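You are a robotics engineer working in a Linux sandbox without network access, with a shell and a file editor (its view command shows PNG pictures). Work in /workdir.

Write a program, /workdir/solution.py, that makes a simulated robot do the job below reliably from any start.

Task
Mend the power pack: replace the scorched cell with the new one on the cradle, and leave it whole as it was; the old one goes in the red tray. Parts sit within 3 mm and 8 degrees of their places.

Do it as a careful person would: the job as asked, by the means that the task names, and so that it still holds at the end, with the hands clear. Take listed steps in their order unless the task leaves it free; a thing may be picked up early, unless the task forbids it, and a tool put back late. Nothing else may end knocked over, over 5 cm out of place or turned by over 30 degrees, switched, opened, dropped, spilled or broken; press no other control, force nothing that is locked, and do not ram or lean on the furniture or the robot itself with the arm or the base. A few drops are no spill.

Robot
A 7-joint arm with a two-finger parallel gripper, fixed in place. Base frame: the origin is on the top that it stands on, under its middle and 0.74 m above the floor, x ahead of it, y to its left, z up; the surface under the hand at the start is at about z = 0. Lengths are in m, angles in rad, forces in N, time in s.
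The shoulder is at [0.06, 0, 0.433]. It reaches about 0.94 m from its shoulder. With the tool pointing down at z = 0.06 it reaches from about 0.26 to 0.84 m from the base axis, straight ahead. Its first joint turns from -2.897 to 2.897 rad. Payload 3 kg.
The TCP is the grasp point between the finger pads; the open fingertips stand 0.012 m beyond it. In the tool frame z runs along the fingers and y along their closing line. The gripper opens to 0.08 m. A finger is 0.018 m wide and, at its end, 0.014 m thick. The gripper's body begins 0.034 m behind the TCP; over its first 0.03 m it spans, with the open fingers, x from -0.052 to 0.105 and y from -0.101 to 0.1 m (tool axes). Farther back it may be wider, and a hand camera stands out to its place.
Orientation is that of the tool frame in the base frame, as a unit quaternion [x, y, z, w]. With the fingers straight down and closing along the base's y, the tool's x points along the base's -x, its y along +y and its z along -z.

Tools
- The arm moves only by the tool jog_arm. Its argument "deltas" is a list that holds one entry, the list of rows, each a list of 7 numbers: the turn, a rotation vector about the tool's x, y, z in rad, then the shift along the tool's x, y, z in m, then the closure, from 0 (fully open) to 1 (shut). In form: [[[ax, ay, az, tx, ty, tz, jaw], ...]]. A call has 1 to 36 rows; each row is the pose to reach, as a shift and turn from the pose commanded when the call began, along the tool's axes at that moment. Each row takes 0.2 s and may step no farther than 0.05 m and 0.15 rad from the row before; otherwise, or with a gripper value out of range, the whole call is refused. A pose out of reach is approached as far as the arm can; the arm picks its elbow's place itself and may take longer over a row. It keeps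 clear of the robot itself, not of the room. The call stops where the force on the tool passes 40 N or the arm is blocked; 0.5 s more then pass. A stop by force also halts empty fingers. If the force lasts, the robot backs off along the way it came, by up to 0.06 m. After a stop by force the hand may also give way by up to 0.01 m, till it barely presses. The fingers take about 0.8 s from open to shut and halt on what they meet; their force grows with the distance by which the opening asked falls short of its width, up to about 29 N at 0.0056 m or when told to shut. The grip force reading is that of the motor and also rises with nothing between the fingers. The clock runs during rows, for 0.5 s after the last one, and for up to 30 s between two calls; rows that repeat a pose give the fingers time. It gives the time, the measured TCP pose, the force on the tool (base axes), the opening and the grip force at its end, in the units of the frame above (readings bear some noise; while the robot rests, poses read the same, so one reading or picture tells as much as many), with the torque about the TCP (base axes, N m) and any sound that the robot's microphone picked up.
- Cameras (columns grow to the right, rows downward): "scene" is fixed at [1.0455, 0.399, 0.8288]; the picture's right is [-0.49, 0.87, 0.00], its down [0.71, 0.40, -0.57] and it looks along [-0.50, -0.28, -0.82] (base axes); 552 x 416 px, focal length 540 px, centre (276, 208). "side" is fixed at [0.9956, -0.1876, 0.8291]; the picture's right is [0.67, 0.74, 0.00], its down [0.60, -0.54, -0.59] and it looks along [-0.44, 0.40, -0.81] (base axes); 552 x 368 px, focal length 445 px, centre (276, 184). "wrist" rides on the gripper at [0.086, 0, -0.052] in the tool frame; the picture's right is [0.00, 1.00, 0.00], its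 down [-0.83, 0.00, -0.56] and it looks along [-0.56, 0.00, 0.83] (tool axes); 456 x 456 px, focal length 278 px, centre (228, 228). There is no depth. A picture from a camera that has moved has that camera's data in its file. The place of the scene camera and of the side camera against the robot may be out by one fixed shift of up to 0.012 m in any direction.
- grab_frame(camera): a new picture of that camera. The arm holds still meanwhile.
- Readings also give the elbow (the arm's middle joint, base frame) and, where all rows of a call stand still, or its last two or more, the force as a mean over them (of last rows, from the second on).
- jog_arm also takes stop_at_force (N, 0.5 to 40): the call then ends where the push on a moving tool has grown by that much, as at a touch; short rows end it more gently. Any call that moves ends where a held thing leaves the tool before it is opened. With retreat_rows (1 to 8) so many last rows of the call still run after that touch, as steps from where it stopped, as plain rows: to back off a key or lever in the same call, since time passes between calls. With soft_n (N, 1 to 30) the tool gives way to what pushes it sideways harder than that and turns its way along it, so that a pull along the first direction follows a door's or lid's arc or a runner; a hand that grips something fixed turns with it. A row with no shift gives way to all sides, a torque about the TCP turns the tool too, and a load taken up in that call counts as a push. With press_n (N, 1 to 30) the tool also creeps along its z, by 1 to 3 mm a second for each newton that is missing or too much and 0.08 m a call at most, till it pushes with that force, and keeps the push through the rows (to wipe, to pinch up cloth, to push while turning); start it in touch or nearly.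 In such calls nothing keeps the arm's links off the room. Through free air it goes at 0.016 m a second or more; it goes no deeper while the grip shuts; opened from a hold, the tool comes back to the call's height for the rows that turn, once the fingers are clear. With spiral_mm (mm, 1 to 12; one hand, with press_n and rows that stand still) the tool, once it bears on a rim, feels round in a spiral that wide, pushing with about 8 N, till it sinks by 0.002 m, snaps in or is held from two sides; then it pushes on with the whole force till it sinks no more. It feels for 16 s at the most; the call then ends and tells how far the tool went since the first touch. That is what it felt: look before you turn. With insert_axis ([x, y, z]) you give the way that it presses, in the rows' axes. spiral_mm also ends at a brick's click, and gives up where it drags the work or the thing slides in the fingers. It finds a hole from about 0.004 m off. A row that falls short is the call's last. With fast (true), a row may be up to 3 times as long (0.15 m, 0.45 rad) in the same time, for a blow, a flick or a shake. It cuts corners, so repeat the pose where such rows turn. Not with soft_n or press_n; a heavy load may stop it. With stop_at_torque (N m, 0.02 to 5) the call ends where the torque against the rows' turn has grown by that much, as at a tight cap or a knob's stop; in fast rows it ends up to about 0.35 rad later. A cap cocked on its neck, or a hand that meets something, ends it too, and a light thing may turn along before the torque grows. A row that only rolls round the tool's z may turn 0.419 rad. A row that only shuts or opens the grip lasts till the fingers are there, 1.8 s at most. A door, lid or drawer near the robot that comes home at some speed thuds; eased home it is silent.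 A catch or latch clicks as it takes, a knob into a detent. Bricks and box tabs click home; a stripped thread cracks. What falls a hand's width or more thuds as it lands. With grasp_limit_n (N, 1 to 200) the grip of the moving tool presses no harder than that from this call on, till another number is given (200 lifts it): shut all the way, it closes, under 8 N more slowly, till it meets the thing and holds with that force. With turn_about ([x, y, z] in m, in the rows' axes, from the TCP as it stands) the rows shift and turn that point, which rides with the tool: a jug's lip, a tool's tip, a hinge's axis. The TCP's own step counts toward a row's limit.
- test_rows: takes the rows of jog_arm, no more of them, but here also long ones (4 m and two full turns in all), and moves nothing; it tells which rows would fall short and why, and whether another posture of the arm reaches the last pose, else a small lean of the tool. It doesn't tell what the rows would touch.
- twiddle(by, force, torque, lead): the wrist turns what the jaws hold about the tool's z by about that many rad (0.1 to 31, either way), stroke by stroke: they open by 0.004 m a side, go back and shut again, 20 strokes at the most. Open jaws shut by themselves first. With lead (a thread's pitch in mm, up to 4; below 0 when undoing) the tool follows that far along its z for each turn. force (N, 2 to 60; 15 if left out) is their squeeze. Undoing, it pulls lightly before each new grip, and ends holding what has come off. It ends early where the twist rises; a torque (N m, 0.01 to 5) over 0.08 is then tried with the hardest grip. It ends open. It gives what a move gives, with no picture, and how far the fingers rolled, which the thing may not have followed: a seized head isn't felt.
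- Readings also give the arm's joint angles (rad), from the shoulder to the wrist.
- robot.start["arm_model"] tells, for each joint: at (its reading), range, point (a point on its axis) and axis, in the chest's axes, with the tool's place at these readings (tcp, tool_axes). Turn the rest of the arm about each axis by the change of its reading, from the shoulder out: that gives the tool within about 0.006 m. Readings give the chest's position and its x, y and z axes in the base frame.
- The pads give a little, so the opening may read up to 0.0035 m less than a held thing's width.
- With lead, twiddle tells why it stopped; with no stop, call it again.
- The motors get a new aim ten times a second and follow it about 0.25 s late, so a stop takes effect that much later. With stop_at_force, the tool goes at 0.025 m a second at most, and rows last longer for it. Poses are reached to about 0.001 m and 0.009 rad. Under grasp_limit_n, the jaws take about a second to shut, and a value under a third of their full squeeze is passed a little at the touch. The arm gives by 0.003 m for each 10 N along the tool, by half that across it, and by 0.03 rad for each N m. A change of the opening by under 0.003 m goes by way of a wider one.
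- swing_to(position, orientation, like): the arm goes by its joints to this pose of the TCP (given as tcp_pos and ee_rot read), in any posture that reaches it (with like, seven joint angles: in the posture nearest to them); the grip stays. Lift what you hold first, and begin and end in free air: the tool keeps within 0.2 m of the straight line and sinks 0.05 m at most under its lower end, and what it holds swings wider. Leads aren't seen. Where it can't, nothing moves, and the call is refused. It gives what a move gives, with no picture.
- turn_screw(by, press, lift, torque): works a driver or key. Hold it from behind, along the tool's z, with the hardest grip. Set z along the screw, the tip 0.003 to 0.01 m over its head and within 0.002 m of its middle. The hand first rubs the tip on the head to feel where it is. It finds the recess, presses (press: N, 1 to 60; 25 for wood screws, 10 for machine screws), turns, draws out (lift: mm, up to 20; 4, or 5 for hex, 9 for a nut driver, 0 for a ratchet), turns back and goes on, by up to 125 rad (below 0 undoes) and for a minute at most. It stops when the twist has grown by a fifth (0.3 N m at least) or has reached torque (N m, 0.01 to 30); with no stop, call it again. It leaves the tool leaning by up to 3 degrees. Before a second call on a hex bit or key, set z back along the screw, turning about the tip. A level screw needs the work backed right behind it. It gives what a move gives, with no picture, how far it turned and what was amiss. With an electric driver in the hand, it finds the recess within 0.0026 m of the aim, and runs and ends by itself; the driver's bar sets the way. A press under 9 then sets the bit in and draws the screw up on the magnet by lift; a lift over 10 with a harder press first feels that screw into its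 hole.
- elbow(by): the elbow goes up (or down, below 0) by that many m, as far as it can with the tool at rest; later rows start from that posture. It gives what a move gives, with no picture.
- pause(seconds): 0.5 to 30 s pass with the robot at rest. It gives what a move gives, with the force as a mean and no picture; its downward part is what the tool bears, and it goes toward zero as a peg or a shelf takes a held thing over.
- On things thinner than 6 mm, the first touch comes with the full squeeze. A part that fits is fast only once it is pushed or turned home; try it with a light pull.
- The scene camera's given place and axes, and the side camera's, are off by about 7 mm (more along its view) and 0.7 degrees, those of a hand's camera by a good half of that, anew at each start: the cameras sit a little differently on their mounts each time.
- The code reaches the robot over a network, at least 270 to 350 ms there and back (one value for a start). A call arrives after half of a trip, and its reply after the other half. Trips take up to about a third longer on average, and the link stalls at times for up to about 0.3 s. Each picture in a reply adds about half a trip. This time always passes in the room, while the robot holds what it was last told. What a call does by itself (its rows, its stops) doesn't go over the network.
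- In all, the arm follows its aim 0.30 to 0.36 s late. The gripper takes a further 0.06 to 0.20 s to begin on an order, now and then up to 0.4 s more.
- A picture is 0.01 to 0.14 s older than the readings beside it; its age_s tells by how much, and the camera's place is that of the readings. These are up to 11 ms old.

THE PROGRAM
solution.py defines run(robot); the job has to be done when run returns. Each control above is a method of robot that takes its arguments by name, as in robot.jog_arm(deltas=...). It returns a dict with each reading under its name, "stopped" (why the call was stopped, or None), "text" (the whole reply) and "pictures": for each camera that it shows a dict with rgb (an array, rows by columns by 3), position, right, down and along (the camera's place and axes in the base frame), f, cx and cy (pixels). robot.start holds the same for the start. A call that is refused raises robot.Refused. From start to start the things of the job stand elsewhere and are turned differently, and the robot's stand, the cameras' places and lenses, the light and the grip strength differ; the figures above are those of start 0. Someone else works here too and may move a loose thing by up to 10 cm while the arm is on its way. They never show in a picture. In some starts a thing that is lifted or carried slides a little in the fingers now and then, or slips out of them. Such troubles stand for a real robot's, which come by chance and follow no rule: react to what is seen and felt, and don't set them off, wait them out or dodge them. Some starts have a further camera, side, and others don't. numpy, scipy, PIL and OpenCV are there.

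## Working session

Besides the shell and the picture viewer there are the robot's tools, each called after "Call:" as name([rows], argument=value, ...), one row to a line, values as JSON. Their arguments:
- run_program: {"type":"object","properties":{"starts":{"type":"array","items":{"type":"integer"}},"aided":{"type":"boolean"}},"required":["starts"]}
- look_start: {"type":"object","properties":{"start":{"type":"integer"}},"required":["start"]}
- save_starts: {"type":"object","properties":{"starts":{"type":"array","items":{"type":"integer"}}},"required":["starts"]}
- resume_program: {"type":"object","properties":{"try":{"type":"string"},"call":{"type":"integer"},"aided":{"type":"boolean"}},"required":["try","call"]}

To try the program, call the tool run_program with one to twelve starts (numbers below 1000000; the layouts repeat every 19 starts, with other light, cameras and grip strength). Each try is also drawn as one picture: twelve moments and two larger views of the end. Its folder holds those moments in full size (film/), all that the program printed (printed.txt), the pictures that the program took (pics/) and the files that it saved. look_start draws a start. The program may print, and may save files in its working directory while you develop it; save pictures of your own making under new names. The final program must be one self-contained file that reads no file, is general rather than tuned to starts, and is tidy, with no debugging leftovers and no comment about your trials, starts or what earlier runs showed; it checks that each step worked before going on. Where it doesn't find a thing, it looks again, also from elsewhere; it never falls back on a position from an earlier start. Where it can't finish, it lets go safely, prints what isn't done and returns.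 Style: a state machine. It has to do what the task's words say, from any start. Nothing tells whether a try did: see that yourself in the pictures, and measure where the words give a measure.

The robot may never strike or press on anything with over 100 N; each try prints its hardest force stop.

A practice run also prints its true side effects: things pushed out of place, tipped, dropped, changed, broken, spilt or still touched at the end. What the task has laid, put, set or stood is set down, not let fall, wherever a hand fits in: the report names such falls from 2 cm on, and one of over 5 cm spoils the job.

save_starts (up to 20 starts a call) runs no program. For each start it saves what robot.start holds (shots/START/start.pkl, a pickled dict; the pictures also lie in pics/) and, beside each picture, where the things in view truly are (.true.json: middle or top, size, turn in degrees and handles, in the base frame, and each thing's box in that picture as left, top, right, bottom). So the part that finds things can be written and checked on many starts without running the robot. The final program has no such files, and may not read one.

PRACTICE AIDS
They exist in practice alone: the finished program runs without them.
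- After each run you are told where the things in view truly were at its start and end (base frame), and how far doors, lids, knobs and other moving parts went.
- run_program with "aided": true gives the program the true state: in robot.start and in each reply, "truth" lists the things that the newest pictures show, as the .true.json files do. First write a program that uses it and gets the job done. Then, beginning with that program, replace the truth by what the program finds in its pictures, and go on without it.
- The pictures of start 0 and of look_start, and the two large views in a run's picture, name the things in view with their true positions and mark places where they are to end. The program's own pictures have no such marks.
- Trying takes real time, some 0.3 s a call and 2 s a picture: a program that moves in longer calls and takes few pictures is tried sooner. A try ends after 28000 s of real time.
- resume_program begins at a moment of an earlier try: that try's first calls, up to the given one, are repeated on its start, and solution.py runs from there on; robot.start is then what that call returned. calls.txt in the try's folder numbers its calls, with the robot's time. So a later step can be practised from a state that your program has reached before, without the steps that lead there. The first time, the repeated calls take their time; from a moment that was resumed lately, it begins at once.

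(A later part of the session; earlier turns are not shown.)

Call:
run_program(starts=[1012,1013,1014,1015,1016,1017,1018,1019,1020,1021,1022,1023])

```text
start 1012: the program ran to its end; ended at 479 s after 261 calls; force stops 0; side effects: none; picture: runs/066_start1012/film.png
truly, at the start (base frame, m): cell middle [0.273, -0.139, 0.013], turned 152.0 degrees; battery cover middle [0.435, 0.131, 0.032], turned -135.0 degrees; scrap top [0.644, 0.339, 0.004], turned -135.0 degrees; red tray middle [0.644, 0.339, 0.011], turned -135.0 degrees
truly, at the end (base frame, m): cell middle [0.459, 0.156, 0.024], turned -135.0 degrees; battery cover middle [0.435, 0.131, 0.032], turned -135.0 degrees; scorched cell middle [0.651, 0.337, 0.013], turned -150.0 degrees; scrap top [0.644, 0.339, 0.004], turned -135.0 degrees; cradle middle [0.228, -0.096, 0.008], turned -96.0 degrees; leaflet middle [0.678, -0.105, 0.133], turned -139.0 degrees; red tray middle [0.644, 0.339, 0.011], turned -135.0 degrees
Setback: the fingers did not close on the new cell.
The pack is mended.

start 1013: the program ran to its end; ended at 401 s after 221 calls; force stops 0; side effects: none; picture: runs/066_start1013/film.png
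truly, at the start (base frame, m): cell middle [0.256, 0.27, 0.009], turned -60.0 degrees; battery cover middle [0.506, 0.201, 0.032], turned -135.0 degrees; scrap top [0.714, 0.41, 0.004], turned -135.0 degrees
truly, at the end (base frame, m): cell middle [0.531, 0.226, 0.024], turned -135.0 degrees; battery cover middle [0.506, 0.201, 0.032], turned -135.0 degrees; scorched cell middle [0.709, 0.405, 0.013], turned -148.0 degrees; scrap top [0.714, 0.41, 0.004], turned -135.0 degrees; cradle middle [0.297, 0.014, 0.008], turned -135.0 degrees; leaflet middle [0.683, -0.006, 0.133], turned -115.0 degrees; red tray middle [0.714, 0.41, 0.011], turned -135.0 degrees
The pack is mended.

start 1014: the program ran to its end; ended at 370 s after 209 calls; force stops 0; side effects: none; picture: runs/066_start1014/film.png
truly, at the start (base frame, m): cell middle [-0.042, 0.377, 0.009], turned -32.0 degrees; battery cover middle [0.115, 0.45, 0.032], turned -90.0 degrees; scrap top [0.115, 0.745, 0.004], turned -90.0 degrees; leaflet middle [0.353, 0.408, 0.133], turned -80.0 degrees; cradle middle [0.1, 0.17, 0.008], turned -90.0 degrees
truly, at the end (base frame, m): battery cover middle [0.115, 0.45, 0.032], turned -90.0 degrees; scorched cell middle [0.122, 0.754, 0.013], turned -95.0 degrees; scrap top [0.115, 0.745, 0.004], turned -90.0 degrees; leaflet middle [0.353, 0.408, 0.133], turned -80.0 degrees; cradle middle [0.1, 0.17, 0.008], turned -90.0 degrees; red tray middle [0.115, 0.745, 0.011], turned -90.0 degrees
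The pack is mended.

start 1015: the program ran to its end; ended at 371 s after 201 calls; force stops 0; side effects: none; picture: runs/066_start1015/film.png
truly, at the start (base frame, m): cell middle [0.123, 0.344, 0.009], turned -39.0 degrees; battery cover middle [0.329, 0.378, 0.032], turned -135.0 degrees; scrap top [0.538, 0.587, 0.004], turned -135.0 degrees; leaflet middle [0.568, 0.164, 0.133], turned -124.0 degrees; red tray middle [0.538, 0.587, 0.011], turned -135.0 degrees
truly, at the end (base frame, m): cell middle [0.354, 0.403, 0.024], turned -135.0 degrees; battery cover middle [0.329, 0.378, 0.032], turned -135.0 degrees; scorched cell middle [0.542, 0.588, 0.013], turned -129.0 degrees; scrap top [0.538, 0.587, 0.004], turned -135.0 degrees; cradle middle [0.12, 0.191, 0.008], turned -135.0 degrees; leaflet middle [0.568, 0.164, 0.133], turned -124.0 degrees; red tray middle [0.538, 0.587, 0.011], turned -135.0 degrees
The pack is mended.

start 1016: the program ran to its end; ended at 402 s after 225 calls; force stops 0; side effects: none; picture: runs/066_start1016/film.png
truly, at the start (base frame, m): cell middle [0.293, 0.204, 0.009], turned 127.0 degrees; battery cover middle [0.47, 0.166, 0.032], turned -135.0 degrees; scrap top [0.679, 0.375, 0.004], turned -135.0 degrees; red tray middle [0.679, 0.375, 0.011], turned -135.0 degrees; leaflet middle [0.633, 0.026, 0.133], turned -145.0 degrees
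truly, at the end (base frame, m): cell middle [0.495, 0.191, 0.024], turned -135.0 degrees; battery cover middle [0.47, 0.166, 0.032], turned -135.0 degrees; scorched cell middle [0.687, 0.373, 0.013], turned -149.0 degrees; scrap top [0.679, 0.375, 0.004], turned -135.0 degrees; leaflet middle [0.633, 0.026, 0.133], turned -145.0 degrees; cradle middle [0.262, -0.021, 0.008], turned -135.0 degrees; red tray middle [0.679, 0.375, 0.011], turned -135.0 degrees
The pack is mended.

start 1017: the program ran to its end; ended at 350 s after 200 calls; force stops 0; side effects: none; picture: runs/066_start1017/film.png
truly, at the start (base frame, m): cell middle [0.488, 0.064, 0.009], turned -130.0 degrees; battery cover middle [0.5, 0.135, 0.032], turned 180.0 degrees; scrap top [0.795, 0.135, 0.004], turned 180.0 degrees; leaflet middle [0.528, -0.182, 0.133], turned 178.0 degrees; cradle middle [0.22, 0.15, 0.008], turned 180.0 degrees
truly, at the end (base frame, m): cell middle [0.535, 0.135, 0.024], turned -180.0 degrees; battery cover middle [0.5, 0.135, 0.032], turned 180.0 degrees; scorched cell middle [0.804, 0.136, 0.013], turned -169.0 degrees; scrap top [0.795, 0.135, 0.004], turned -180.0 degrees; cradle middle [0.22, 0.15, 0.008], turned 180.0 degrees; leaflet middle [0.528, -0.182, 0.133], turned 178.0 degrees; red tray middle [0.795, 0.135, 0.011], turned -180.0 degrees
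The pack is mended.

start 1018: the program ran to its end; ended at 375 s after 211 calls; force stops 0; side effects: none; picture: runs/066_start1018/film.png
truly, at the start (base frame, m): cell middle [0.43, 0.086, 0.009], turned -68.0 degrees; battery cover middle [0.435, 0.201, 0.032], turned -135.0 degrees; scrap top [0.644, 0.41, 0.004], turned -135.0 degrees; red tray middle [0.644, 0.41, 0.011], turned -135.0 degrees; leaflet middle [0.613, -0.029, 0.133], turned -148.0 degrees
truly, at the end (base frame, m): cell middle [0.46, 0.226, 0.024], turned -135.0 degrees; battery cover middle [0.435, 0.201, 0.032], turned -135.0 degrees; scorched cell middle [0.65, 0.409, 0.013], turned -145.0 degrees; scrap top [0.644, 0.41, 0.004], turned -135.0 degrees; cradle middle [0.226, 0.014, 0.008], turned -135.0 degrees; leaflet middle [0.613, -0.029, 0.133], turned -148.0 degrees; red tray middle [0.644, 0.41, 0.011], turned -135.0 degrees
The pack is mended.

start 1019: the program ran to its end; ended at 422 s after 233 calls; force stops 0; side effects: none; picture: runs/066_start1019/film.png
truly, at the start (base frame, m): cell middle [0.461, 0.341, 0.009], turned -66.0 degrees; battery cover middle [0.47, 0.166, 0.032], turned -135.0 degrees; scrap top [0.679, 0.375, 0.004], turned -135.0 degrees; red tray middle [0.679, 0.375, 0.011], turned -135.0 degrees
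truly, at the end (base frame, m): cell middle [0.495, 0.191, 0.024], turned -135.0 degrees; battery cover middle [0.47, 0.166, 0.032], turned -135.0 degrees; scorched cell middle [0.685, 0.375, 0.013], turned -149.0 degrees; scrap top [0.679, 0.375, 0.004], turned -135.0 degrees; cradle middle [0.262, -0.021, 0.008], turned -135.0 degrees; leaflet middle [0.628, -0.046, 0.133], turned -136.0 degrees; red tray middle [0.679, 0.375, 0.011], turned -135.0 degrees
The pack is mended.

start 1020: the program ran to its end; ended at 386 s after 208 calls; force stops 0; side effects: none; picture: runs/066_start1020/film.png
truly, at the start (base frame, m): cell middle [0.139, 0.496, 0.009], turned -12.0 degrees; battery cover middle [0.329, 0.378, 0.032], turned -135.0 degrees; scrap top [0.538, 0.587, 0.004], turned -135.0 degrees; cradle middle [0.12, 0.191, 0.008], turned -135.0 degrees
truly, at the end (base frame, m): cell middle [0.354, 0.404, 0.024], turned -135.0 degrees; battery cover middle [0.329, 0.378, 0.032], turned -135.0 degrees; scorched cell middle [0.547, 0.591, 0.013], turned -129.0 degrees; scrap top [0.538, 0.587, 0.004], turned -135.0 degrees; leaflet middle [0.465, 0.193, 0.133], turned -152.0 degrees; cradle middle [0.12, 0.191, 0.008], turned -135.0 degrees; red tray middle [0.538, 0.587, 0.011], turned -135.0 degrees
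The pack is mended.

start 1021: the program ran to its end; ended at 397 s after 214 calls; force stops 0; side effects: none; picture: runs/066_start1021/film.png
truly, at the start (base frame, m): cell middle [0.279, 0.386, 0.009], turned 97.0 degrees; battery cover middle [0.165, 0.5, 0.032], turned -90.0 degrees; scrap top [0.165, 0.795, 0.004], turned -90.0 degrees; cradle middle [0.15, 0.22, 0.008], turned -90.0 degrees; leaflet middle [0.467, 0.552, 0.133], turned -98.0 degrees
truly, at the end (base frame, m): cell middle [0.165, 0.535, 0.024], turned -90.0 degrees; battery cover middle [0.165, 0.5, 0.032], turned -90.0 degrees; scorched cell middle [0.165, 0.786, 0.013], turned -97.0 degrees; scrap top [0.165, 0.795, 0.004], turned -90.0 degrees; cradle middle [0.15, 0.22, 0.008], turned -90.0 degrees; leaflet middle [0.467, 0.552, 0.133], turned -98.0 degrees; red tray middle [0.165, 0.795, 0.011], turned -90.0 degrees
The pack is mended.

start 1022: the program ran to its end; ended at 415 s after 218 calls; force stops 0; side effects: none; picture: runs/066_start1022/film.png
truly, at the start (base frame, m): cell middle [0.233, 0.142, 0.009], turned -29.0 degrees; battery cover middle [0.47, 0.166, 0.032], turned -135.0 degrees; scrap top [0.679, 0.375, 0.004], turned -135.0 degrees; leaflet middle [0.587, -0.075, 0.133], turned -147.0 degrees; cradle middle [0.262, -0.021, 0.008], turned -135.0 degrees
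truly, at the end (base frame, m): cell middle [0.496, 0.191, 0.024], turned -135.0 degrees; battery cover middle [0.47, 0.166, 0.032], turned -135.0 degrees; scorched cell middle [0.687, 0.373, 0.013], turned -149.0 degrees; scrap top [0.679, 0.375, 0.004], turned -135.0 degrees; cradle middle [0.262, -0.021, 0.008], turned -135.0 degrees; leaflet middle [0.587, -0.075, 0.133], turned -147.0 degrees; red tray middle [0.679, 0.375, 0.011], turned -135.0 degrees
Setback: the new cell needs a better grip.
The pack is mended.

start 1023: the program ran to its end; ended at 413 s after 232 calls; force stops 0; side effects: none; picture: runs/066_start1023/film.png
truly, at the start (base frame, m): cell middle [0.149, 0.494, 0.009], turned -71.0 degrees; battery cover middle [0.258, 0.378, 0.032], turned -135.0 degrees; scrap top [0.467, 0.587, 0.004], turned -135.0 degrees; cradle middle [0.05, 0.191, 0.008], turned -135.0 degrees; leaflet middle [0.351, 0.16, 0.133], turned -122.0 degrees
truly, at the end (base frame, m): cell middle [0.283, 0.403, 0.024], turned -135.0 degrees; battery cover middle [0.258, 0.378, 0.032], turned -135.0 degrees; scorched cell middle [0.475, 0.592, 0.013], turned -125.0 degrees; scrap top [0.467, 0.587, 0.004], turned -135.0 degrees; leaflet middle [0.351, 0.16, 0.133], turned -122.0 degrees; cradle middle [0.05, 0.191, 0.008], turned -135.0 degrees; red tray middle [0.467, 0.587, 0.011], turned -135.0 degrees
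Setback: the clip needs a better grip.
The pack is mended.
```

```bash
cd /workdir; cmp solution.py dev/final_066.py && echo same; wc -l solution.py; ls runs | tail -14; ls runs/066_start1014
```

```text
same
1678 solution.py
065_start193
065_start212
066_start1012
066_start1013
066_start1014
066_start1015
066_start1016
066_start1017
066_start1018
066_start1019
066_start1020
066_start1021
066_start1022
066_start1023
calls.txt
film
film.png
pics
printed.txt
solution.py
```

View /workdir/runs/066_start1014/film.png

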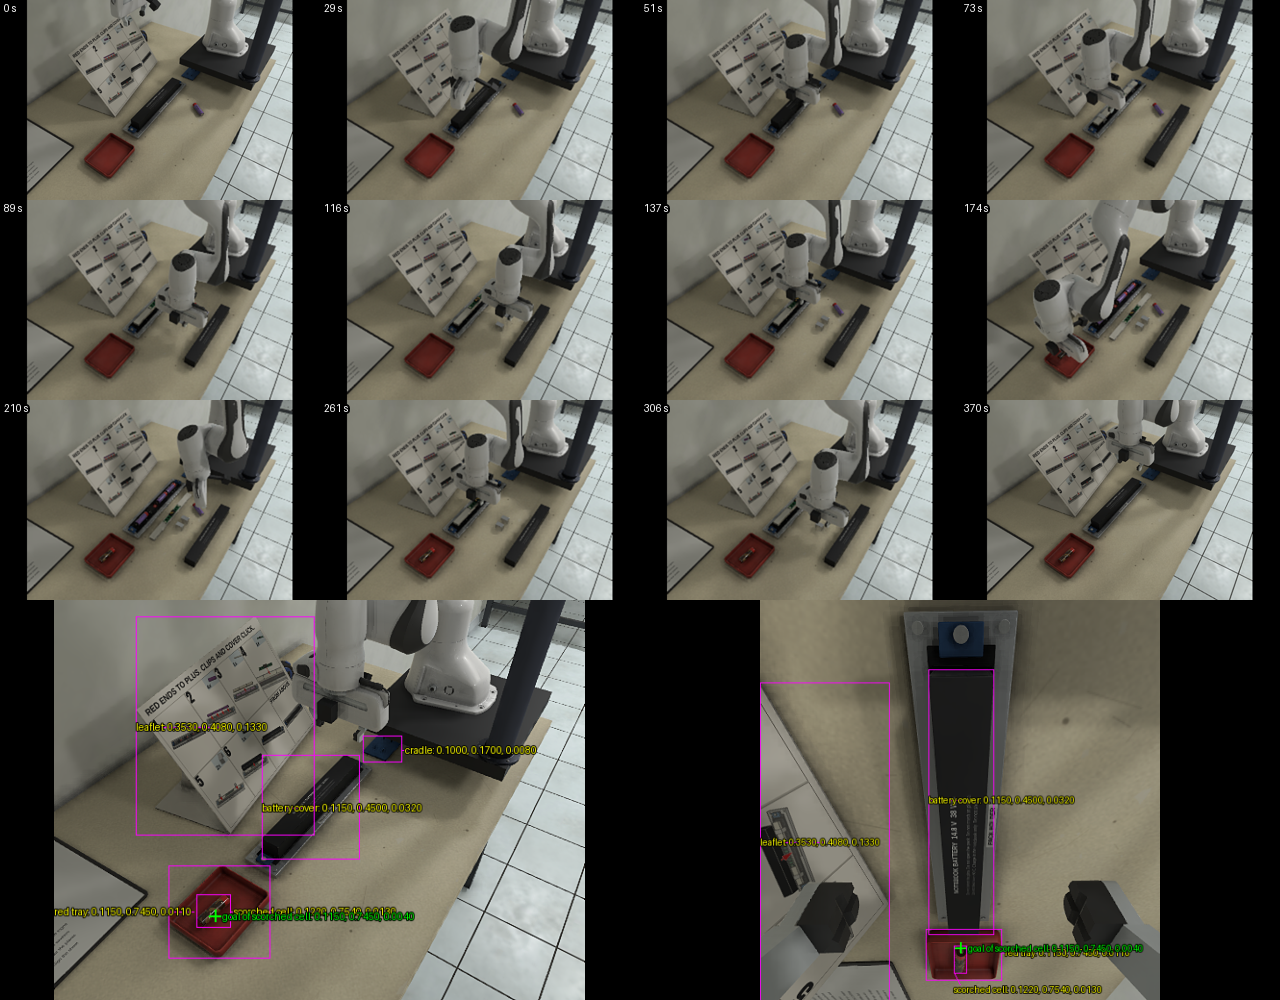

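```bash
cd /workdir; cat runs/066_start1014/printed.txt; ls runs/066_start1014/pics | grep png | tr '\n' ' '; grep -n "grab_frame" runs/066_start1014/calls.txt | head -60
```

```text
The pack is mended.
000_scene.png 000_side.png 000_wrist.png 003_wrist.png 005_wrist.png 008_wrist.png 010_wrist.png 013_wrist.png 015_wrist.png 018_wrist.png 020_wrist.png 023_wrist.png 026_wrist.png 035_wrist.png 038_wrist.png 045_wrist.png 056_wrist.png 059_wrist.png 066_wrist.png 075_wrist.png 078_wrist.png 085_wrist.png 095_wrist.png 097_wrist.png 104_wrist.png 107_wrist.png 109_wrist.png 115_wrist.png 119_wrist.png 126_wrist.png 128_wrist.png 130_wrist.png 133_wrist.png 135_wrist.png 137_wrist.png 140_wrist.png 143_wrist.png 149_wrist.png 151_wrist.png 158_wrist.png 160_wrist.png 166_wrist.png 168_wrist.png 176_wrist.png 178_wrist.png 185_wrist.png 187_wrist.png 199_wrist.png 201_wrist.png 208_wrist.png 210_wrist.png 225_wrist.png 227_wrist.png 236_wrist.png 238_wrist.png 246_wrist.png 2:2 5.6 s grab_frame
4:4 8.6 s grab_frame
6:6 12.8 s grab_frame
8:8 15.7 s grab_frame
10:10 21.1 s grab_frame
12:12 25.5 s grab_frame
14:14 28.8 s grab_frame
16:16 33.4 s grab_frame
18:18 37.2 s grab_frame
20:20 46.0 s grab_frame
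27:27 57.3 s grab_frame
29:29 62.4 s grab_frame
35:35 73.0 s grab_frame
43:43 85.6 s grab_frame
45:45 89.7 s grab_frame
51:51 100.1 s grab_frame
58:58 111.5 s grab_frame
60:60 116.0 s grab_frame
66:66 126.5 s grab_frame
74:74 138.7 s grab_frame
76:76 142.2 s grab_frame
82:82 152.0 s grab_frame
84:84 155.3 s grab_frame
86:86 159.1 s grab_frame
91:91 168.3 s grab_frame
94:94 173.9 s grab_frame
100:100 184.5 s grab_frame
102:102 188.7 s grab_frame
104:104 192.9 s grab_frame
106:106 197.9 s grab_frame
108:108 202.2 s grab_frame
110:110 206.4 s grab_frame
112:112 210.6 s grab_frame
115:115 218.3 s grab_frame
120:120 227.4 s grab_frame
122:122 231.8 s grab_frame
128:128 240.6 s grab_frame
130:130 244.1 s grab_frame
135:135 253.1 s grab_frame
137:137 256.6 s grab_frame
144:144 266.5 s grab_frame
146:146 270.2 s grab_frame
152:152 280.4 s grab_frame
154:154 284.8 s grab_frame
165:165 299.1 s grab_frame
167:167 303.1 s grab_frame
173:173 313.3 s grab_frame
175:175 317.3 s grab_frame
189:189 335.0 s grab_frame
191:191 339.5 s grab_frame
199:199 352.5 s grab_frame
201:201 357.6 s grab_frame
208:208 368.7 s grab_frame
```

```bash
cd /workdir; python3 -c "
from PIL import Image
n=['107','126','137','140','149','151','158','160']
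W=Image.new('RGB',(456*4,456*2))
for i,k in enumerate(n):
    W.paste(Image.open(f'runs/066_start1014/pics/{k}_wrist.png').convert('RGB').resize((456,456)),(456*(i%4),456*(i//4)))
W.save('/tmp/m1014.png')
"
```

```text
(no output)
```

View /tmp/m1014.png

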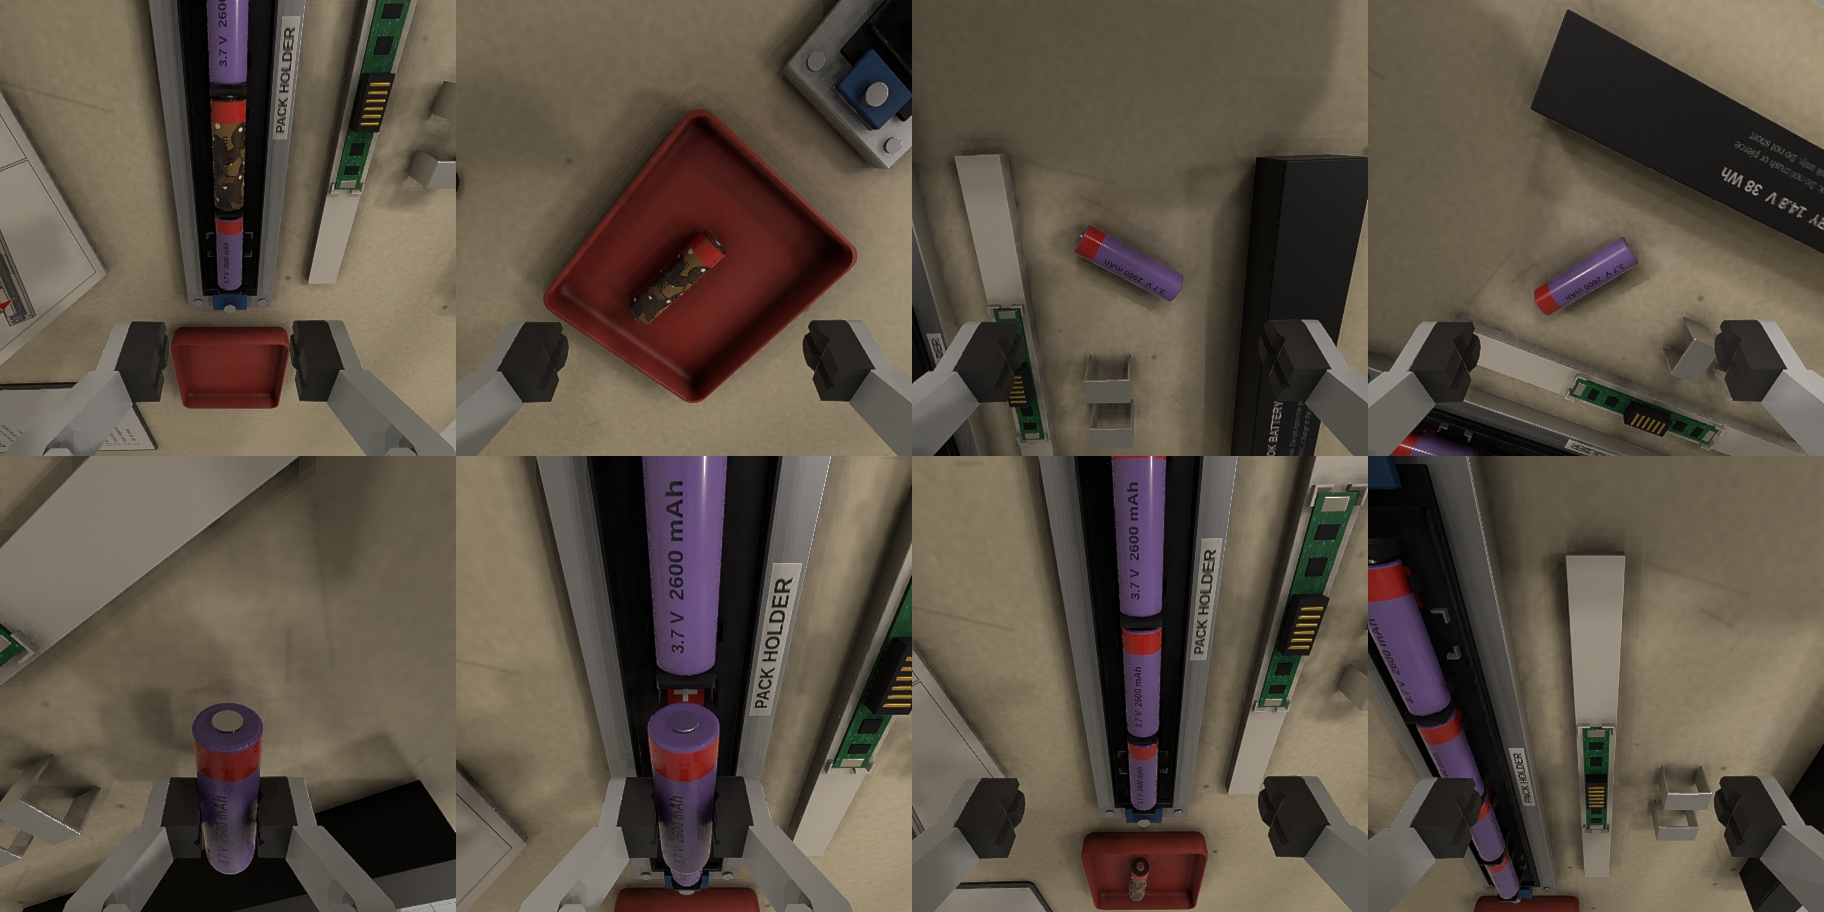

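Call:
run_program(starts=[1024,1025,1026,1027,1028,1029,1030,1031,1032,1033,1034,1035])

```text
start 1024: the program ran to its end; ended at 493 s after 260 calls; force stops 0; side effects: none; picture: runs/067_start1024/film.png
truly, at the start (base frame, m): cell middle [0.402, -0.011, 0.009], turned 39.0 degrees; battery cover middle [0.47, 0.166, 0.032], turned -135.0 degrees; scrap top [0.679, 0.375, 0.004], turned -135.0 degrees; leaflet middle [0.613, -0.108, 0.133], turned -119.0 degrees; cradle middle [0.262, -0.021, 0.008], turned -135.0 degrees
truly, at the end (base frame, m): cell middle [0.496, 0.191, 0.024], turned -135.0 degrees; battery cover middle [0.47, 0.166, 0.032], turned -135.0 degrees; scorched cell middle [0.687, 0.372, 0.013], turned -149.0 degrees; scrap top [0.679, 0.375, 0.004], turned -135.0 degrees; cradle middle [0.262, -0.021, 0.008], turned -135.0 degrees; leaflet middle [0.613, -0.108, 0.133], turned -119.0 degrees; red tray middle [0.679, 0.375, 0.011], turned -135.0 degrees
Setback: the new cell needs a better grip.
Setback: the retainer did not go in.
Setback: the clip needs a better grip.
The pack is mended.

start 1025: the program ran to its end; ended at 385 s after 202 calls; force stops 0; side effects: none; picture: runs/067_start1025/film.png
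truly, at the start (base frame, m): cell middle [0.33, 0.295, 0.009], turned 42.0 degrees; battery cover middle [0.435, 0.272, 0.032], turned -135.0 degrees; scrap top [0.643, 0.481, 0.004], turned -135.0 degrees; cradle middle [0.226, 0.085, 0.008], turned -135.0 degrees
truly, at the end (base frame, m): cell middle [0.46, 0.297, 0.024], turned -135.0 degrees; battery cover middle [0.435, 0.272, 0.032], turned -135.0 degrees; scorched cell middle [0.648, 0.482, 0.013], turned -141.0 degrees; scrap top [0.643, 0.481, 0.004], turned -135.0 degrees; cradle middle [0.226, 0.085, 0.008], turned -135.0 degrees; leaflet middle [0.708, 0.143, 0.133], turned -140.0 degrees; red tray middle [0.643, 0.481, 0.011], turned -135.0 degrees
The pack is mended.

start 1026: the program ran to its end; ended at 532 s after 287 calls; force stops 0; side effects: none; picture: runs/067_start1026/film.png
truly, at the start (base frame, m): cell middle [0.318, -0.06, 0.009], turned 108.0 degrees; battery cover middle [0.5, 0.135, 0.032], turned 180.0 degrees; scrap top [0.795, 0.135, 0.004], turned 180.0 degrees; cradle middle [0.22, 0.15, 0.008], turned 180.0 degrees
truly, at the end (base frame, m): cell middle [0.535, 0.134, 0.024], turned 180.0 degrees; battery cover middle [0.5, 0.135, 0.032], turned -180.0 degrees; scorched cell middle [0.799, 0.137, 0.013], turned -170.0 degrees; scrap top [0.795, 0.135, 0.004], turned -180.0 degrees; cradle middle [0.22, 0.15, 0.008], turned 180.0 degrees; leaflet middle [0.642, -0.095, 0.133], turned 155.0 degrees; red tray middle [0.795, 0.135, 0.011], turned -180.0 degrees
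Setback: the new cell needs a better grip.
Setback: the retainer did not go in.
Setback: the retainer did not go in.
The pack is mended.

start 1027: the program ran to its end; ended at 379 s after 206 calls; force stops 0; side effects: none; picture: runs/067_start1027/film.png
truly, at the start (base frame, m): cell middle [0.294, -0.036, 0.009], turned 114.0 degrees; battery cover middle [0.5, 0.135, 0.032], turned 180.0 degrees; scrap top [0.795, 0.135, 0.004], turned 180.0 degrees; cradle middle [0.22, 0.15, 0.008], turned 180.0 degrees; red tray middle [0.795, 0.135, 0.011], turned 180.0 degrees
truly, at the end (base frame, m): cell middle [0.535, 0.136, 0.024], turned 180.0 degrees; battery cover middle [0.5, 0.135, 0.032], turned 180.0 degrees; scorched cell middle [0.799, 0.137, 0.013], turned -170.0 degrees; scrap top [0.795, 0.135, 0.004], turned -180.0 degrees; cradle middle [0.22, 0.15, 0.008], turned 180.0 degrees; leaflet middle [0.595, -0.168, 0.133], turned -167.0 degrees; red tray middle [0.795, 0.135, 0.011], turned -180.0 degrees
The pack is mended.

start 1028: the program ran to its end; ended at 640 s after 323 calls; force stops 1, the hardest at 50 N; side effects: none; picture: runs/067_start1028/film.png
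truly, at the start (base frame, m): cell middle [0.235, 0.039, 0.009], turned 73.0 degrees; battery cover middle [0.435, 0.131, 0.032], turned -135.0 degrees; scrap top [0.644, 0.339, 0.004], turned -135.0 degrees; leaflet middle [0.686, -0.019, 0.133], turned -125.0 degrees; red tray middle [0.644, 0.339, 0.011], turned -135.0 degrees; cradle middle [0.226, -0.057, 0.008], turned -135.0 degrees
truly, at the end (base frame, m): cell middle [0.46, 0.155, 0.024], turned -135.0 degrees; battery cover middle [0.435, 0.131, 0.033], turned -135.0 degrees; scorched cell middle [0.649, 0.34, 0.013], turned -150.0 degrees; scrap top [0.644, 0.339, 0.004], turned -135.0 degrees; cradle middle [0.226, -0.057, 0.008], turned -135.0 degrees; leaflet middle [0.686, -0.019, 0.133], turned -125.0 degrees; red tray middle [0.644, 0.339, 0.011], turned -135.0 degrees
Setback: the scorched cell is not in the fingers.
Setback: the part left the fingers.
Setback: the new cell needs a better grip.
Setback: the arm did not get through.
Setback: the clip needs a better grip.
Setback: the clip needs a better grip.
The pack is mended.

start 1029: the program ran to its end; ended at 371 s after 197 calls; force stops 0; side effects: none; picture: runs/067_start1029/film.png
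truly, at the start (base frame, m): cell middle [0.251, 0.265, 0.009], turned 140.0 degrees; battery cover middle [0.506, 0.201, 0.032], turned -135.0 degrees; scrap top [0.714, 0.41, 0.004], turned -135.0 degrees; leaflet middle [0.688, 0.018, 0.133], turned -134.0 degrees; cradle middle [0.297, 0.014, 0.008], turned -135.0 degrees
truly, at the end (base frame, m): cell middle [0.53, 0.227, 0.024], turned -135.0 degrees; battery cover middle [0.506, 0.201, 0.032], turned -135.0 degrees; scorched cell middle [0.71, 0.406, 0.013], turned -149.0 degrees; scrap top [0.714, 0.41, 0.004], turned -135.0 degrees; cradle middle [0.297, 0.014, 0.008], turned -135.0 degrees; leaflet middle [0.688, 0.018, 0.133], turned -134.0 degrees; red tray middle [0.714, 0.41, 0.011], turned -135.0 degrees
The pack is mended.

start 1030: the program ran to its end; ended at 386 s after 203 calls; force stops 0; side effects: none; picture: runs/067_start1030/film.png
truly, at the start (base frame, m): cell middle [0.42, 0.375, 0.009], turned -8.0 degrees; battery cover middle [0.47, 0.166, 0.032], turned -135.0 degrees; scrap top [0.679, 0.375, 0.004], turned -135.0 degrees; red tray middle [0.679, 0.375, 0.011], turned -135.0 degrees
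truly, at the end (base frame, m): cell middle [0.495, 0.191, 0.024], turned -135.0 degrees; battery cover middle [0.47, 0.166, 0.032], turned -135.0 degrees; scorched cell middle [0.684, 0.378, 0.013], turned -149.0 degrees; scrap top [0.679, 0.375, 0.004], turned -135.0 degrees; cradle middle [0.262, -0.021, 0.008], turned -135.0 degrees; leaflet middle [0.679, -0.049, 0.133], turned -128.0 degrees; red tray middle [0.679, 0.375, 0.011], turned -135.0 degrees
The pack is mended.

start 1031: the program ran to its end; ended at 454 s after 253 calls; force stops 0; side effects: none; picture: runs/067_start1031/film.png
truly, at the start (base frame, m): cell middle [0.273, -0.139, 0.013], turned 152.0 degrees; battery cover middle [0.435, 0.131, 0.032], turned -135.0 degrees; scrap top [0.644, 0.339, 0.004], turned -135.0 degrees
truly, at the end (base frame, m): cell middle [0.46, 0.155, 0.024], turned -135.0 degrees; battery cover middle [0.435, 0.131, 0.032], turned -135.0 degrees; scorched cell middle [0.651, 0.337, 0.013], turned -150.0 degrees; scrap top [0.644, 0.339, 0.004], turned -135.0 degrees; cradle middle [0.228, -0.096, 0.008], turned -96.0 degrees; leaflet middle [0.678, -0.105, 0.133], turned -139.0 degrees; red tray middle [0.644, 0.339, 0.011], turned -135.0 degrees
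The pack is mended.

start 1032: the program ran to its end; ended at 371 s after 203 calls; force stops 0; side effects: none; picture: runs/067_start1032/film.png
truly, at the start (base frame, m): cell middle [0.256, 0.27, 0.009], turned -60.0 degrees; battery cover middle [0.506, 0.202, 0.032], turned -135.0 degrees; scrap top [0.714, 0.41, 0.004], turned -135.0 degrees; red tray middle [0.714, 0.41, 0.011], turned -135.0 degrees; cradle middle [0.297, 0.014, 0.008], turned -135.0 degrees; leaflet middle [0.683, -0.005, 0.133], turned -115.0 degrees
truly, at the end (base frame, m): cell middle [0.53, 0.227, 0.024], turned -135.0 degrees; battery cover middle [0.506, 0.202, 0.032], turned -135.0 degrees; scorched cell middle [0.709, 0.407, 0.013], turned -148.0 degrees; scrap top [0.714, 0.41, 0.004], turned -135.0 degrees; cradle middle [0.297, 0.014, 0.008], turned -135.0 degrees; leaflet middle [0.683, -0.005, 0.133], turned -115.0 degrees; red tray middle [0.714, 0.41, 0.011], turned -135.0 degrees
The pack is mended.

start 1033: the program ran to its end; ended at 475 s after 249 calls; force stops 0; side effects: none; picture: runs/067_start1033/film.png
truly, at the start (base frame, m): cell middle [-0.042, 0.377, 0.009], turned -32.0 degrees; battery cover middle [0.115, 0.45, 0.032], turned -90.0 degrees; scrap top [0.115, 0.745, 0.004], turned -90.0 degrees; leaflet middle [0.353, 0.408, 0.133], turned -80.0 degrees
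truly, at the end (base frame, m): cell middle [0.114, 0.485, 0.024], turned -90.0 degrees; battery cover middle [0.115, 0.45, 0.032], turned -90.0 degrees; scorched cell middle [0.116, 0.754, 0.013], turned -95.0 degrees; scrap top [0.115, 0.745, 0.004], turned -90.0 degrees; leaflet middle [0.353, 0.408, 0.133], turned -80.0 degrees; cradle middle [0.1, 0.17, 0.008], turned -90.0 degrees; red tray middle [0.115, 0.745, 0.011], turned -90.0 degrees
Setback: the fingers did not close on the clip.
The pack is mended.

start 1034: the program ran to its end; ended at 401 s after 209 calls; force stops 0; side effects: none; picture: runs/067_start1034/film.png
truly, at the start (base frame, m): cell middle [0.123, 0.344, 0.009], turned -39.0 degrees; battery cover middle [0.329, 0.378, 0.032], turned -135.0 degrees; scrap top [0.538, 0.587, 0.004], turned -135.0 degrees; leaflet middle [0.568, 0.164, 0.133], turned -124.0 degrees; red tray middle [0.538, 0.587, 0.011], turned -135.0 degrees
truly, at the end (base frame, m): cell middle [0.354, 0.403, 0.024], turned -135.0 degrees; battery cover middle [0.329, 0.378, 0.032], turned -135.0 degrees; scorched cell middle [0.543, 0.589, 0.013], turned -129.0 degrees; scrap top [0.538, 0.587, 0.004], turned -135.0 degrees; cradle middle [0.12, 0.191, 0.008], turned -135.0 degrees; leaflet middle [0.568, 0.164, 0.133], turned -124.0 degrees; red tray middle [0.538, 0.587, 0.011], turned -135.0 degrees
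The pack is mended.

start 1035: the program ran to its end; ended at 450 s after 227 calls; force stops 0; side effects: none; picture: runs/067_start1035/film.png
truly, at the start (base frame, m): cell middle [0.293, 0.204, 0.009], turned 127.0 degrees; battery cover middle [0.47, 0.166, 0.032], turned -135.0 degrees; scrap top [0.679, 0.375, 0.004], turned -135.0 degrees; leaflet middle [0.633, 0.026, 0.133], turned -145.0 degrees; cradle middle [0.262, -0.021, 0.008], turned -135.0 degrees; tape measure middle [0.467, -0.368, 0.033], turned -160.0 degrees
truly, at the end (base frame, m): cell middle [0.495, 0.191, 0.024], turned -135.0 degrees; battery cover middle [0.47, 0.166, 0.032], turned -135.0 degrees; scorched cell middle [0.684, 0.378, 0.013], turned -149.0 degrees; scrap top [0.679, 0.375, 0.004], turned -135.0 degrees; leaflet middle [0.633, 0.026, 0.133], turned -145.0 degrees; cradle middle [0.262, -0.021, 0.008], turned -135.0 degrees; red tray middle [0.679, 0.375, 0.011], turned -135.0 degrees
Setback: the fingers met something over the retainer.
The pack is mended.
```

View /workdir/runs/067_start1028/film.png

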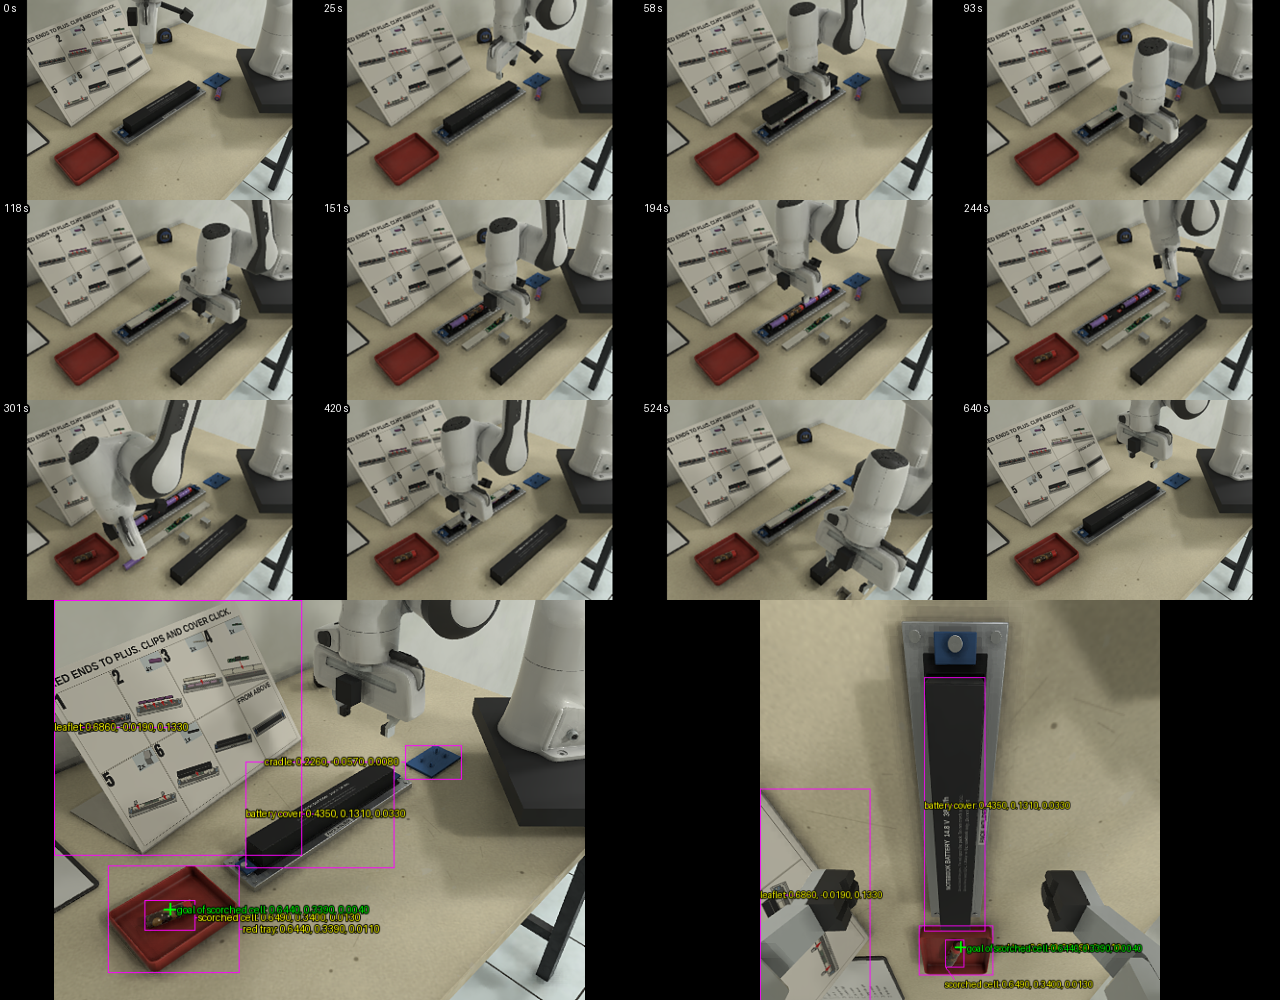

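```bash
cd /workdir; cut -c1-170 runs/067_start1028/calls.txt | sed -n 80,330p; ls runs/067_start1028/pics | grep png | tr '\n' ' '
```

```text
80 157.3 s grab_frame
81 161.1 s jog_arm
82 161.5 s grab_frame
83 165.3 s jog_arm
84 167.6 s jog_arm
85 169.7 s jog_arm
86 171.3 s jog_arm
87 171.7 s grab_frame
88 173.0 s jog_arm
89 174.6 s jog_arm
90 178.3 s jog_arm
91 178.7 s grab_frame
92 182.8 s jog_arm
93 183.2 s grab_frame
94 187.3 s jog_arm
95 187.7 s grab_frame
96 193.8 s jog_arm
97 194.2 s grab_frame
98 198.2 s jog_arm
99 200.4 s jog_arm
100 202.5 s jog_arm
101 204.2 s jog_arm
102 204.6 s grab_frame
103 209.8 s jog_arm
104 210.1 s grab_frame
105 212.2 s jog_arm
106 214.0 s jog_arm
107 215.8 s jog_arm
108 217.3 s jog_arm
109 220.8 s jog_arm
110 221.2 s grab_frame
111 225.3 s jog_arm
112 225.7 s grab_frame
113 229.8 s jog_arm
114 230.2 s grab_frame
115 235.3 s jog_arm
116 235.7 s grab_frame
117 239.2 s jog_arm
118 239.6 s grab_frame
119 243.6 s jog_arm
120 244.0 s grab_frame
121 248.1 s jog_arm
122 248.5 s grab_frame
123 250.0 s test_rows
124 250.4 s test_rows
125 250.8 s test_rows
126 251.1 s test_rows
127 251.5 s test_rows
128 256.6 s jog_arm
129 258.7 s jog_arm
130 259.1 s grab_frame
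131 260.5 s test_rows
132 260.9 s test_rows
133 261.3 s test_rows
134 261.6 s test_rows
135 262.0 s test_rows
136 265.1 s jog_arm
137 268.1 s jog_arm
138 270.1 s jog_arm
139 271.8 s jog_arm
140 272.2 s grab_frame
141 273.9 s jog_arm
142 274.3 s grab_frame
143 279.9 s jog_arm
144 282.1 s jog_arm
145 282.6 s grab_frame
146 284.4 s jog_arm
147 286.3 s jog_arm
148 288.2 s jog_arm
149 289.7 s jog_arm
150 294.8 s jog_arm
151 296.9 s jog_arm
152 297.3 s grab_frame
153 301.4 s jog_arm
154 301.8 s grab_frame
155 305.9 s jog_arm
156 306.2 s grab_frame
157 311.8 s jog_arm
158 312.2 s grab_frame
159 316.1 s jog_arm
160 318.3 s jog_arm
161 320.4 s jog_arm
162 321.9 s jog_arm
163 322.3 s grab_frame
164 326.9 s jog_arm
165 327.2 s grab_frame
166 328.7 s jog_arm
167 329.9 s jog_arm
168 332.1 s jog_arm
169 333.9 s jog_arm
170 335.6 s jog_arm
171 337.9 s jog_arm
172 338.3 s grab_frame
173 341.8 s jog_arm
174 342.2 s grab_frame
175 345.9 s jog_arm
176 348.1 s jog_arm
177 350.1 s jog_arm
178 351.8 s jog_arm
179 352.2 s grab_frame
180 355.6 s jog_arm
181 355.9 s grab_frame
182 357.5 s jog_arm
183 358.8 s jog_arm
184 360.5 s jog_arm
185 362.6 s jog_arm
186 364.2 s jog_arm
187 366.9 s jog_arm
188 367.3 s grab_frame
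189 368.4 s test_rows
190 368.8 s test_rows
191 371.7 s jog_arm
192 372.1 s grab_frame
193 373.0 s test_rows
194 373.4 s test_rows
195 376.2 s jog_arm
196 378.4 s jog_arm
197 380.6 s jog_arm
198 382.2 s jog_arm
199 383.7 s jog_arm
200 384.0 s grab_frame
201 384.6 s test_rows
202 388.3 s jog_arm
203 388.7 s grab_frame
204 390.2 s jog_arm
205 391.7 s jog_arm
206 393.0 s jog_arm
207 394.6 s jog_arm
208 396.6 s jog_arm
209 398.2 s jog_arm
210 400.5 s jog_arm
211 400.9 s grab_frame
212 404.7 s jog_arm
213 405.1 s grab_frame
214 408.5 s jog_arm
215 410.7 s jog_arm
216 413.0 s jog_arm
217 414.4 s jog_arm
218 415.9 s jog_arm
219 416.4 s grab_frame
220 420.4 s jog_arm
221 421.9 s jog_arm
222 425.0 s jog_arm
223 425.4 s grab_frame
224 429.6 s jog_arm
225 429.9 s grab_frame
226 434.1 s jog_arm
227 434.5 s grab_frame
228 440.0 s jog_arm
229 441.8 s jog_arm
230 442.2 s grab_frame
231 446.3 s jog_arm
232 446.7 s grab_frame
233 450.8 s jog_arm
234 451.2 s grab_frame
235 461.1 s jog_arm
236 466.2 s jog_arm
237 466.6 s grab_frame
238 469.8 s jog_arm
239 472.1 s jog_arm
240 474.1 s jog_arm
241 475.6 s jog_arm
242 477.0 s jog_arm
243 477.4 s grab_frame
244 479.0 s jog_arm
245 480.5 s jog_arm
246 480.9 s grab_frame
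247 484.9 s test_rows
248 490.2 s jog_arm
249 493.1 s jog_arm
250 493.5 s grab_frame
251 495.4 s jog_arm
252 497.3 s jog_arm
253 499.1 s jog_arm
254 500.6 s jog_arm
255 504.7 s jog_arm
256 505.1 s grab_frame
257 509.2 s jog_arm
258 509.6 s grab_frame
259 513.7 s jog_arm
260 514.1 s grab_frame
261 523.3 s jog_arm
262 523.6 s grab_frame
263 527.2 s jog_arm
264 529.5 s jog_arm
265 531.5 s jog_arm
266 533.0 s jog_arm
267 534.5 s jog_arm
268 534.9 s grab_frame
269 536.5 s jog_arm
270 538.0 s jog_arm
271 538.3 s grab_frame
272 539.8 s test_rows
273 543.7 s jog_arm
274 544.1 s grab_frame
275 546.0 s jog_arm
276 547.9 s jog_arm
277 549.7 s jog_arm
278 551.2 s jog_arm
279 554.9 s jog_arm
280 555.2 s grab_frame
281 559.4 s jog_arm
282 559.8 s grab_frame
283 564.0 s jog_arm
284 564.4 s grab_frame
285 573.0 s jog_arm
286 573.4 s grab_frame
287 576.9 s jog_arm
288 579.2 s jog_arm
289 581.2 s jog_arm
290 582.9 s jog_arm
291 584.4 s jog_arm
292 584.8 s grab_frame
293 588.7 s jog_arm
294 589.1 s grab_frame
295 590.6 s jog_arm
296 591.9 s jog_arm
297 593.4 s jog_arm
298 594.7 s jog_arm
299 595.9 s jog_arm
300 597.5 s jog_arm
301 599.4 s jog_arm
302 600.8 s jog_arm
303 603.1 s jog_arm
304 603.5 s grab_frame
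305 608.0 s jog_arm
306 608.4 s grab_frame
307 612.2 s jog_arm
308 613.5 s jog_arm
309 615.7 s jog_arm
310 617.5 s jog_arm
311 619.2 s jog_arm
312 620.6 s jog_arm
313 621.0 s grab_frame
314 625.8 s jog_arm
315 626.2 s grab_frame
316 628.6 s jog_arm
317 629.9 s jog_arm
318 631.5 s jog_arm
319 633.5 s jog_arm
320 635.2 s jog_arm
321 637.9 s jog_arm
322 638.3 s grab_frame
323 640.2 s jog_arm
000_scene.png 000_side.png 000_wrist.png 002_wrist.png 005_wrist.png 007_wrist.png 010_wrist.png 013_wrist.png 015_wrist.png 018_wrist.png 021_wrist.png 023_wrist.png 026_wrist.png 034_wrist.png 037_wrist.png 045_wrist.png 053_wrist.png 055_wrist.png 064_wrist.png 073_wrist.png 077_wrist.png 084_wrist.png 090_wrist.png 093_wrist.png 100_wrist.png 102_wrist.png 105_wrist.png 111_wrist.png 115_wrist.png 118_wrist.png 120_wrist.png 123_wrist.png 129_wrist.png 131_wrist.png 138_wrist.png 140_wrist.png 143_wrist.png 145_wrist.png 147_wrist.png 150_wrist.png 152_wrist.png 161_wrist.png 172_wrist.png 174_wrist.png 177_wrist.png 185_wrist.png 188_wrist.png 190_wrist.png 192_wrist.png 198_wrist.png 200_wrist.png 208_wrist.png 210_wrist.png 215_wrist.png 218_wrist.png 225_wrist.png 229_wrist.png 238_wrist.png 241_wrist.png 250_wrist.png 252_wrist.png 258_wrist.png 263_wrist.png 265_wrist.png 267_wrist.png 270_wrist.png 273_wrist.png 275_wrist.png 278_wrist.png 285_wrist.png 288_wrist.png 292_wrist.png 299_wrist.png 301_wrist.png 303_wrist.png 305_wrist.png 312_wrist.png 315_wrist.png 318_wrist.png 325_wrist.png 327_wrist.png 329_wrist.png 331_wrist.png 338_wrist.png 340_wrist.png 350_wrist.png 352_wrist.png 360_wrist.png 362_wrist.png 369_wrist.png 
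```

```bash
cd /workdir; cat > /tmp/mont.py <<'E'
import sys
from PIL import Image, ImageDraw
run,out=sys.argv[1:3]; n=sys.argv[3:]
S=380; C=5
W=Image.new('RGB',(S*C,S*((len(n)+C-1)//C)))
for i,k in enumerate(n):
    im=Image.open(f'/workdir/runs/{run}/pics/{int(k):03d}_wrist.png').convert('RGB').resize((S,S))
    ImageDraw.Draw(im).text((5,5),k,fill=(255,255,0))
    W.paste(im,(S*(i%C),S*(i//C)))
W.save(out)
E
python3 /tmp/mont.py 067_start1028 /tmp/a.png 111 115 131 172 174 177 185 229 250 252 258 263 265 267 270 273 275 278 285 288
python3 /tmp/mont.py 067_start1028 /tmp/b.png 292 299 305 312 315 318 325 331 338 340 350 352 360 362 369
```

```text
(no output)
```

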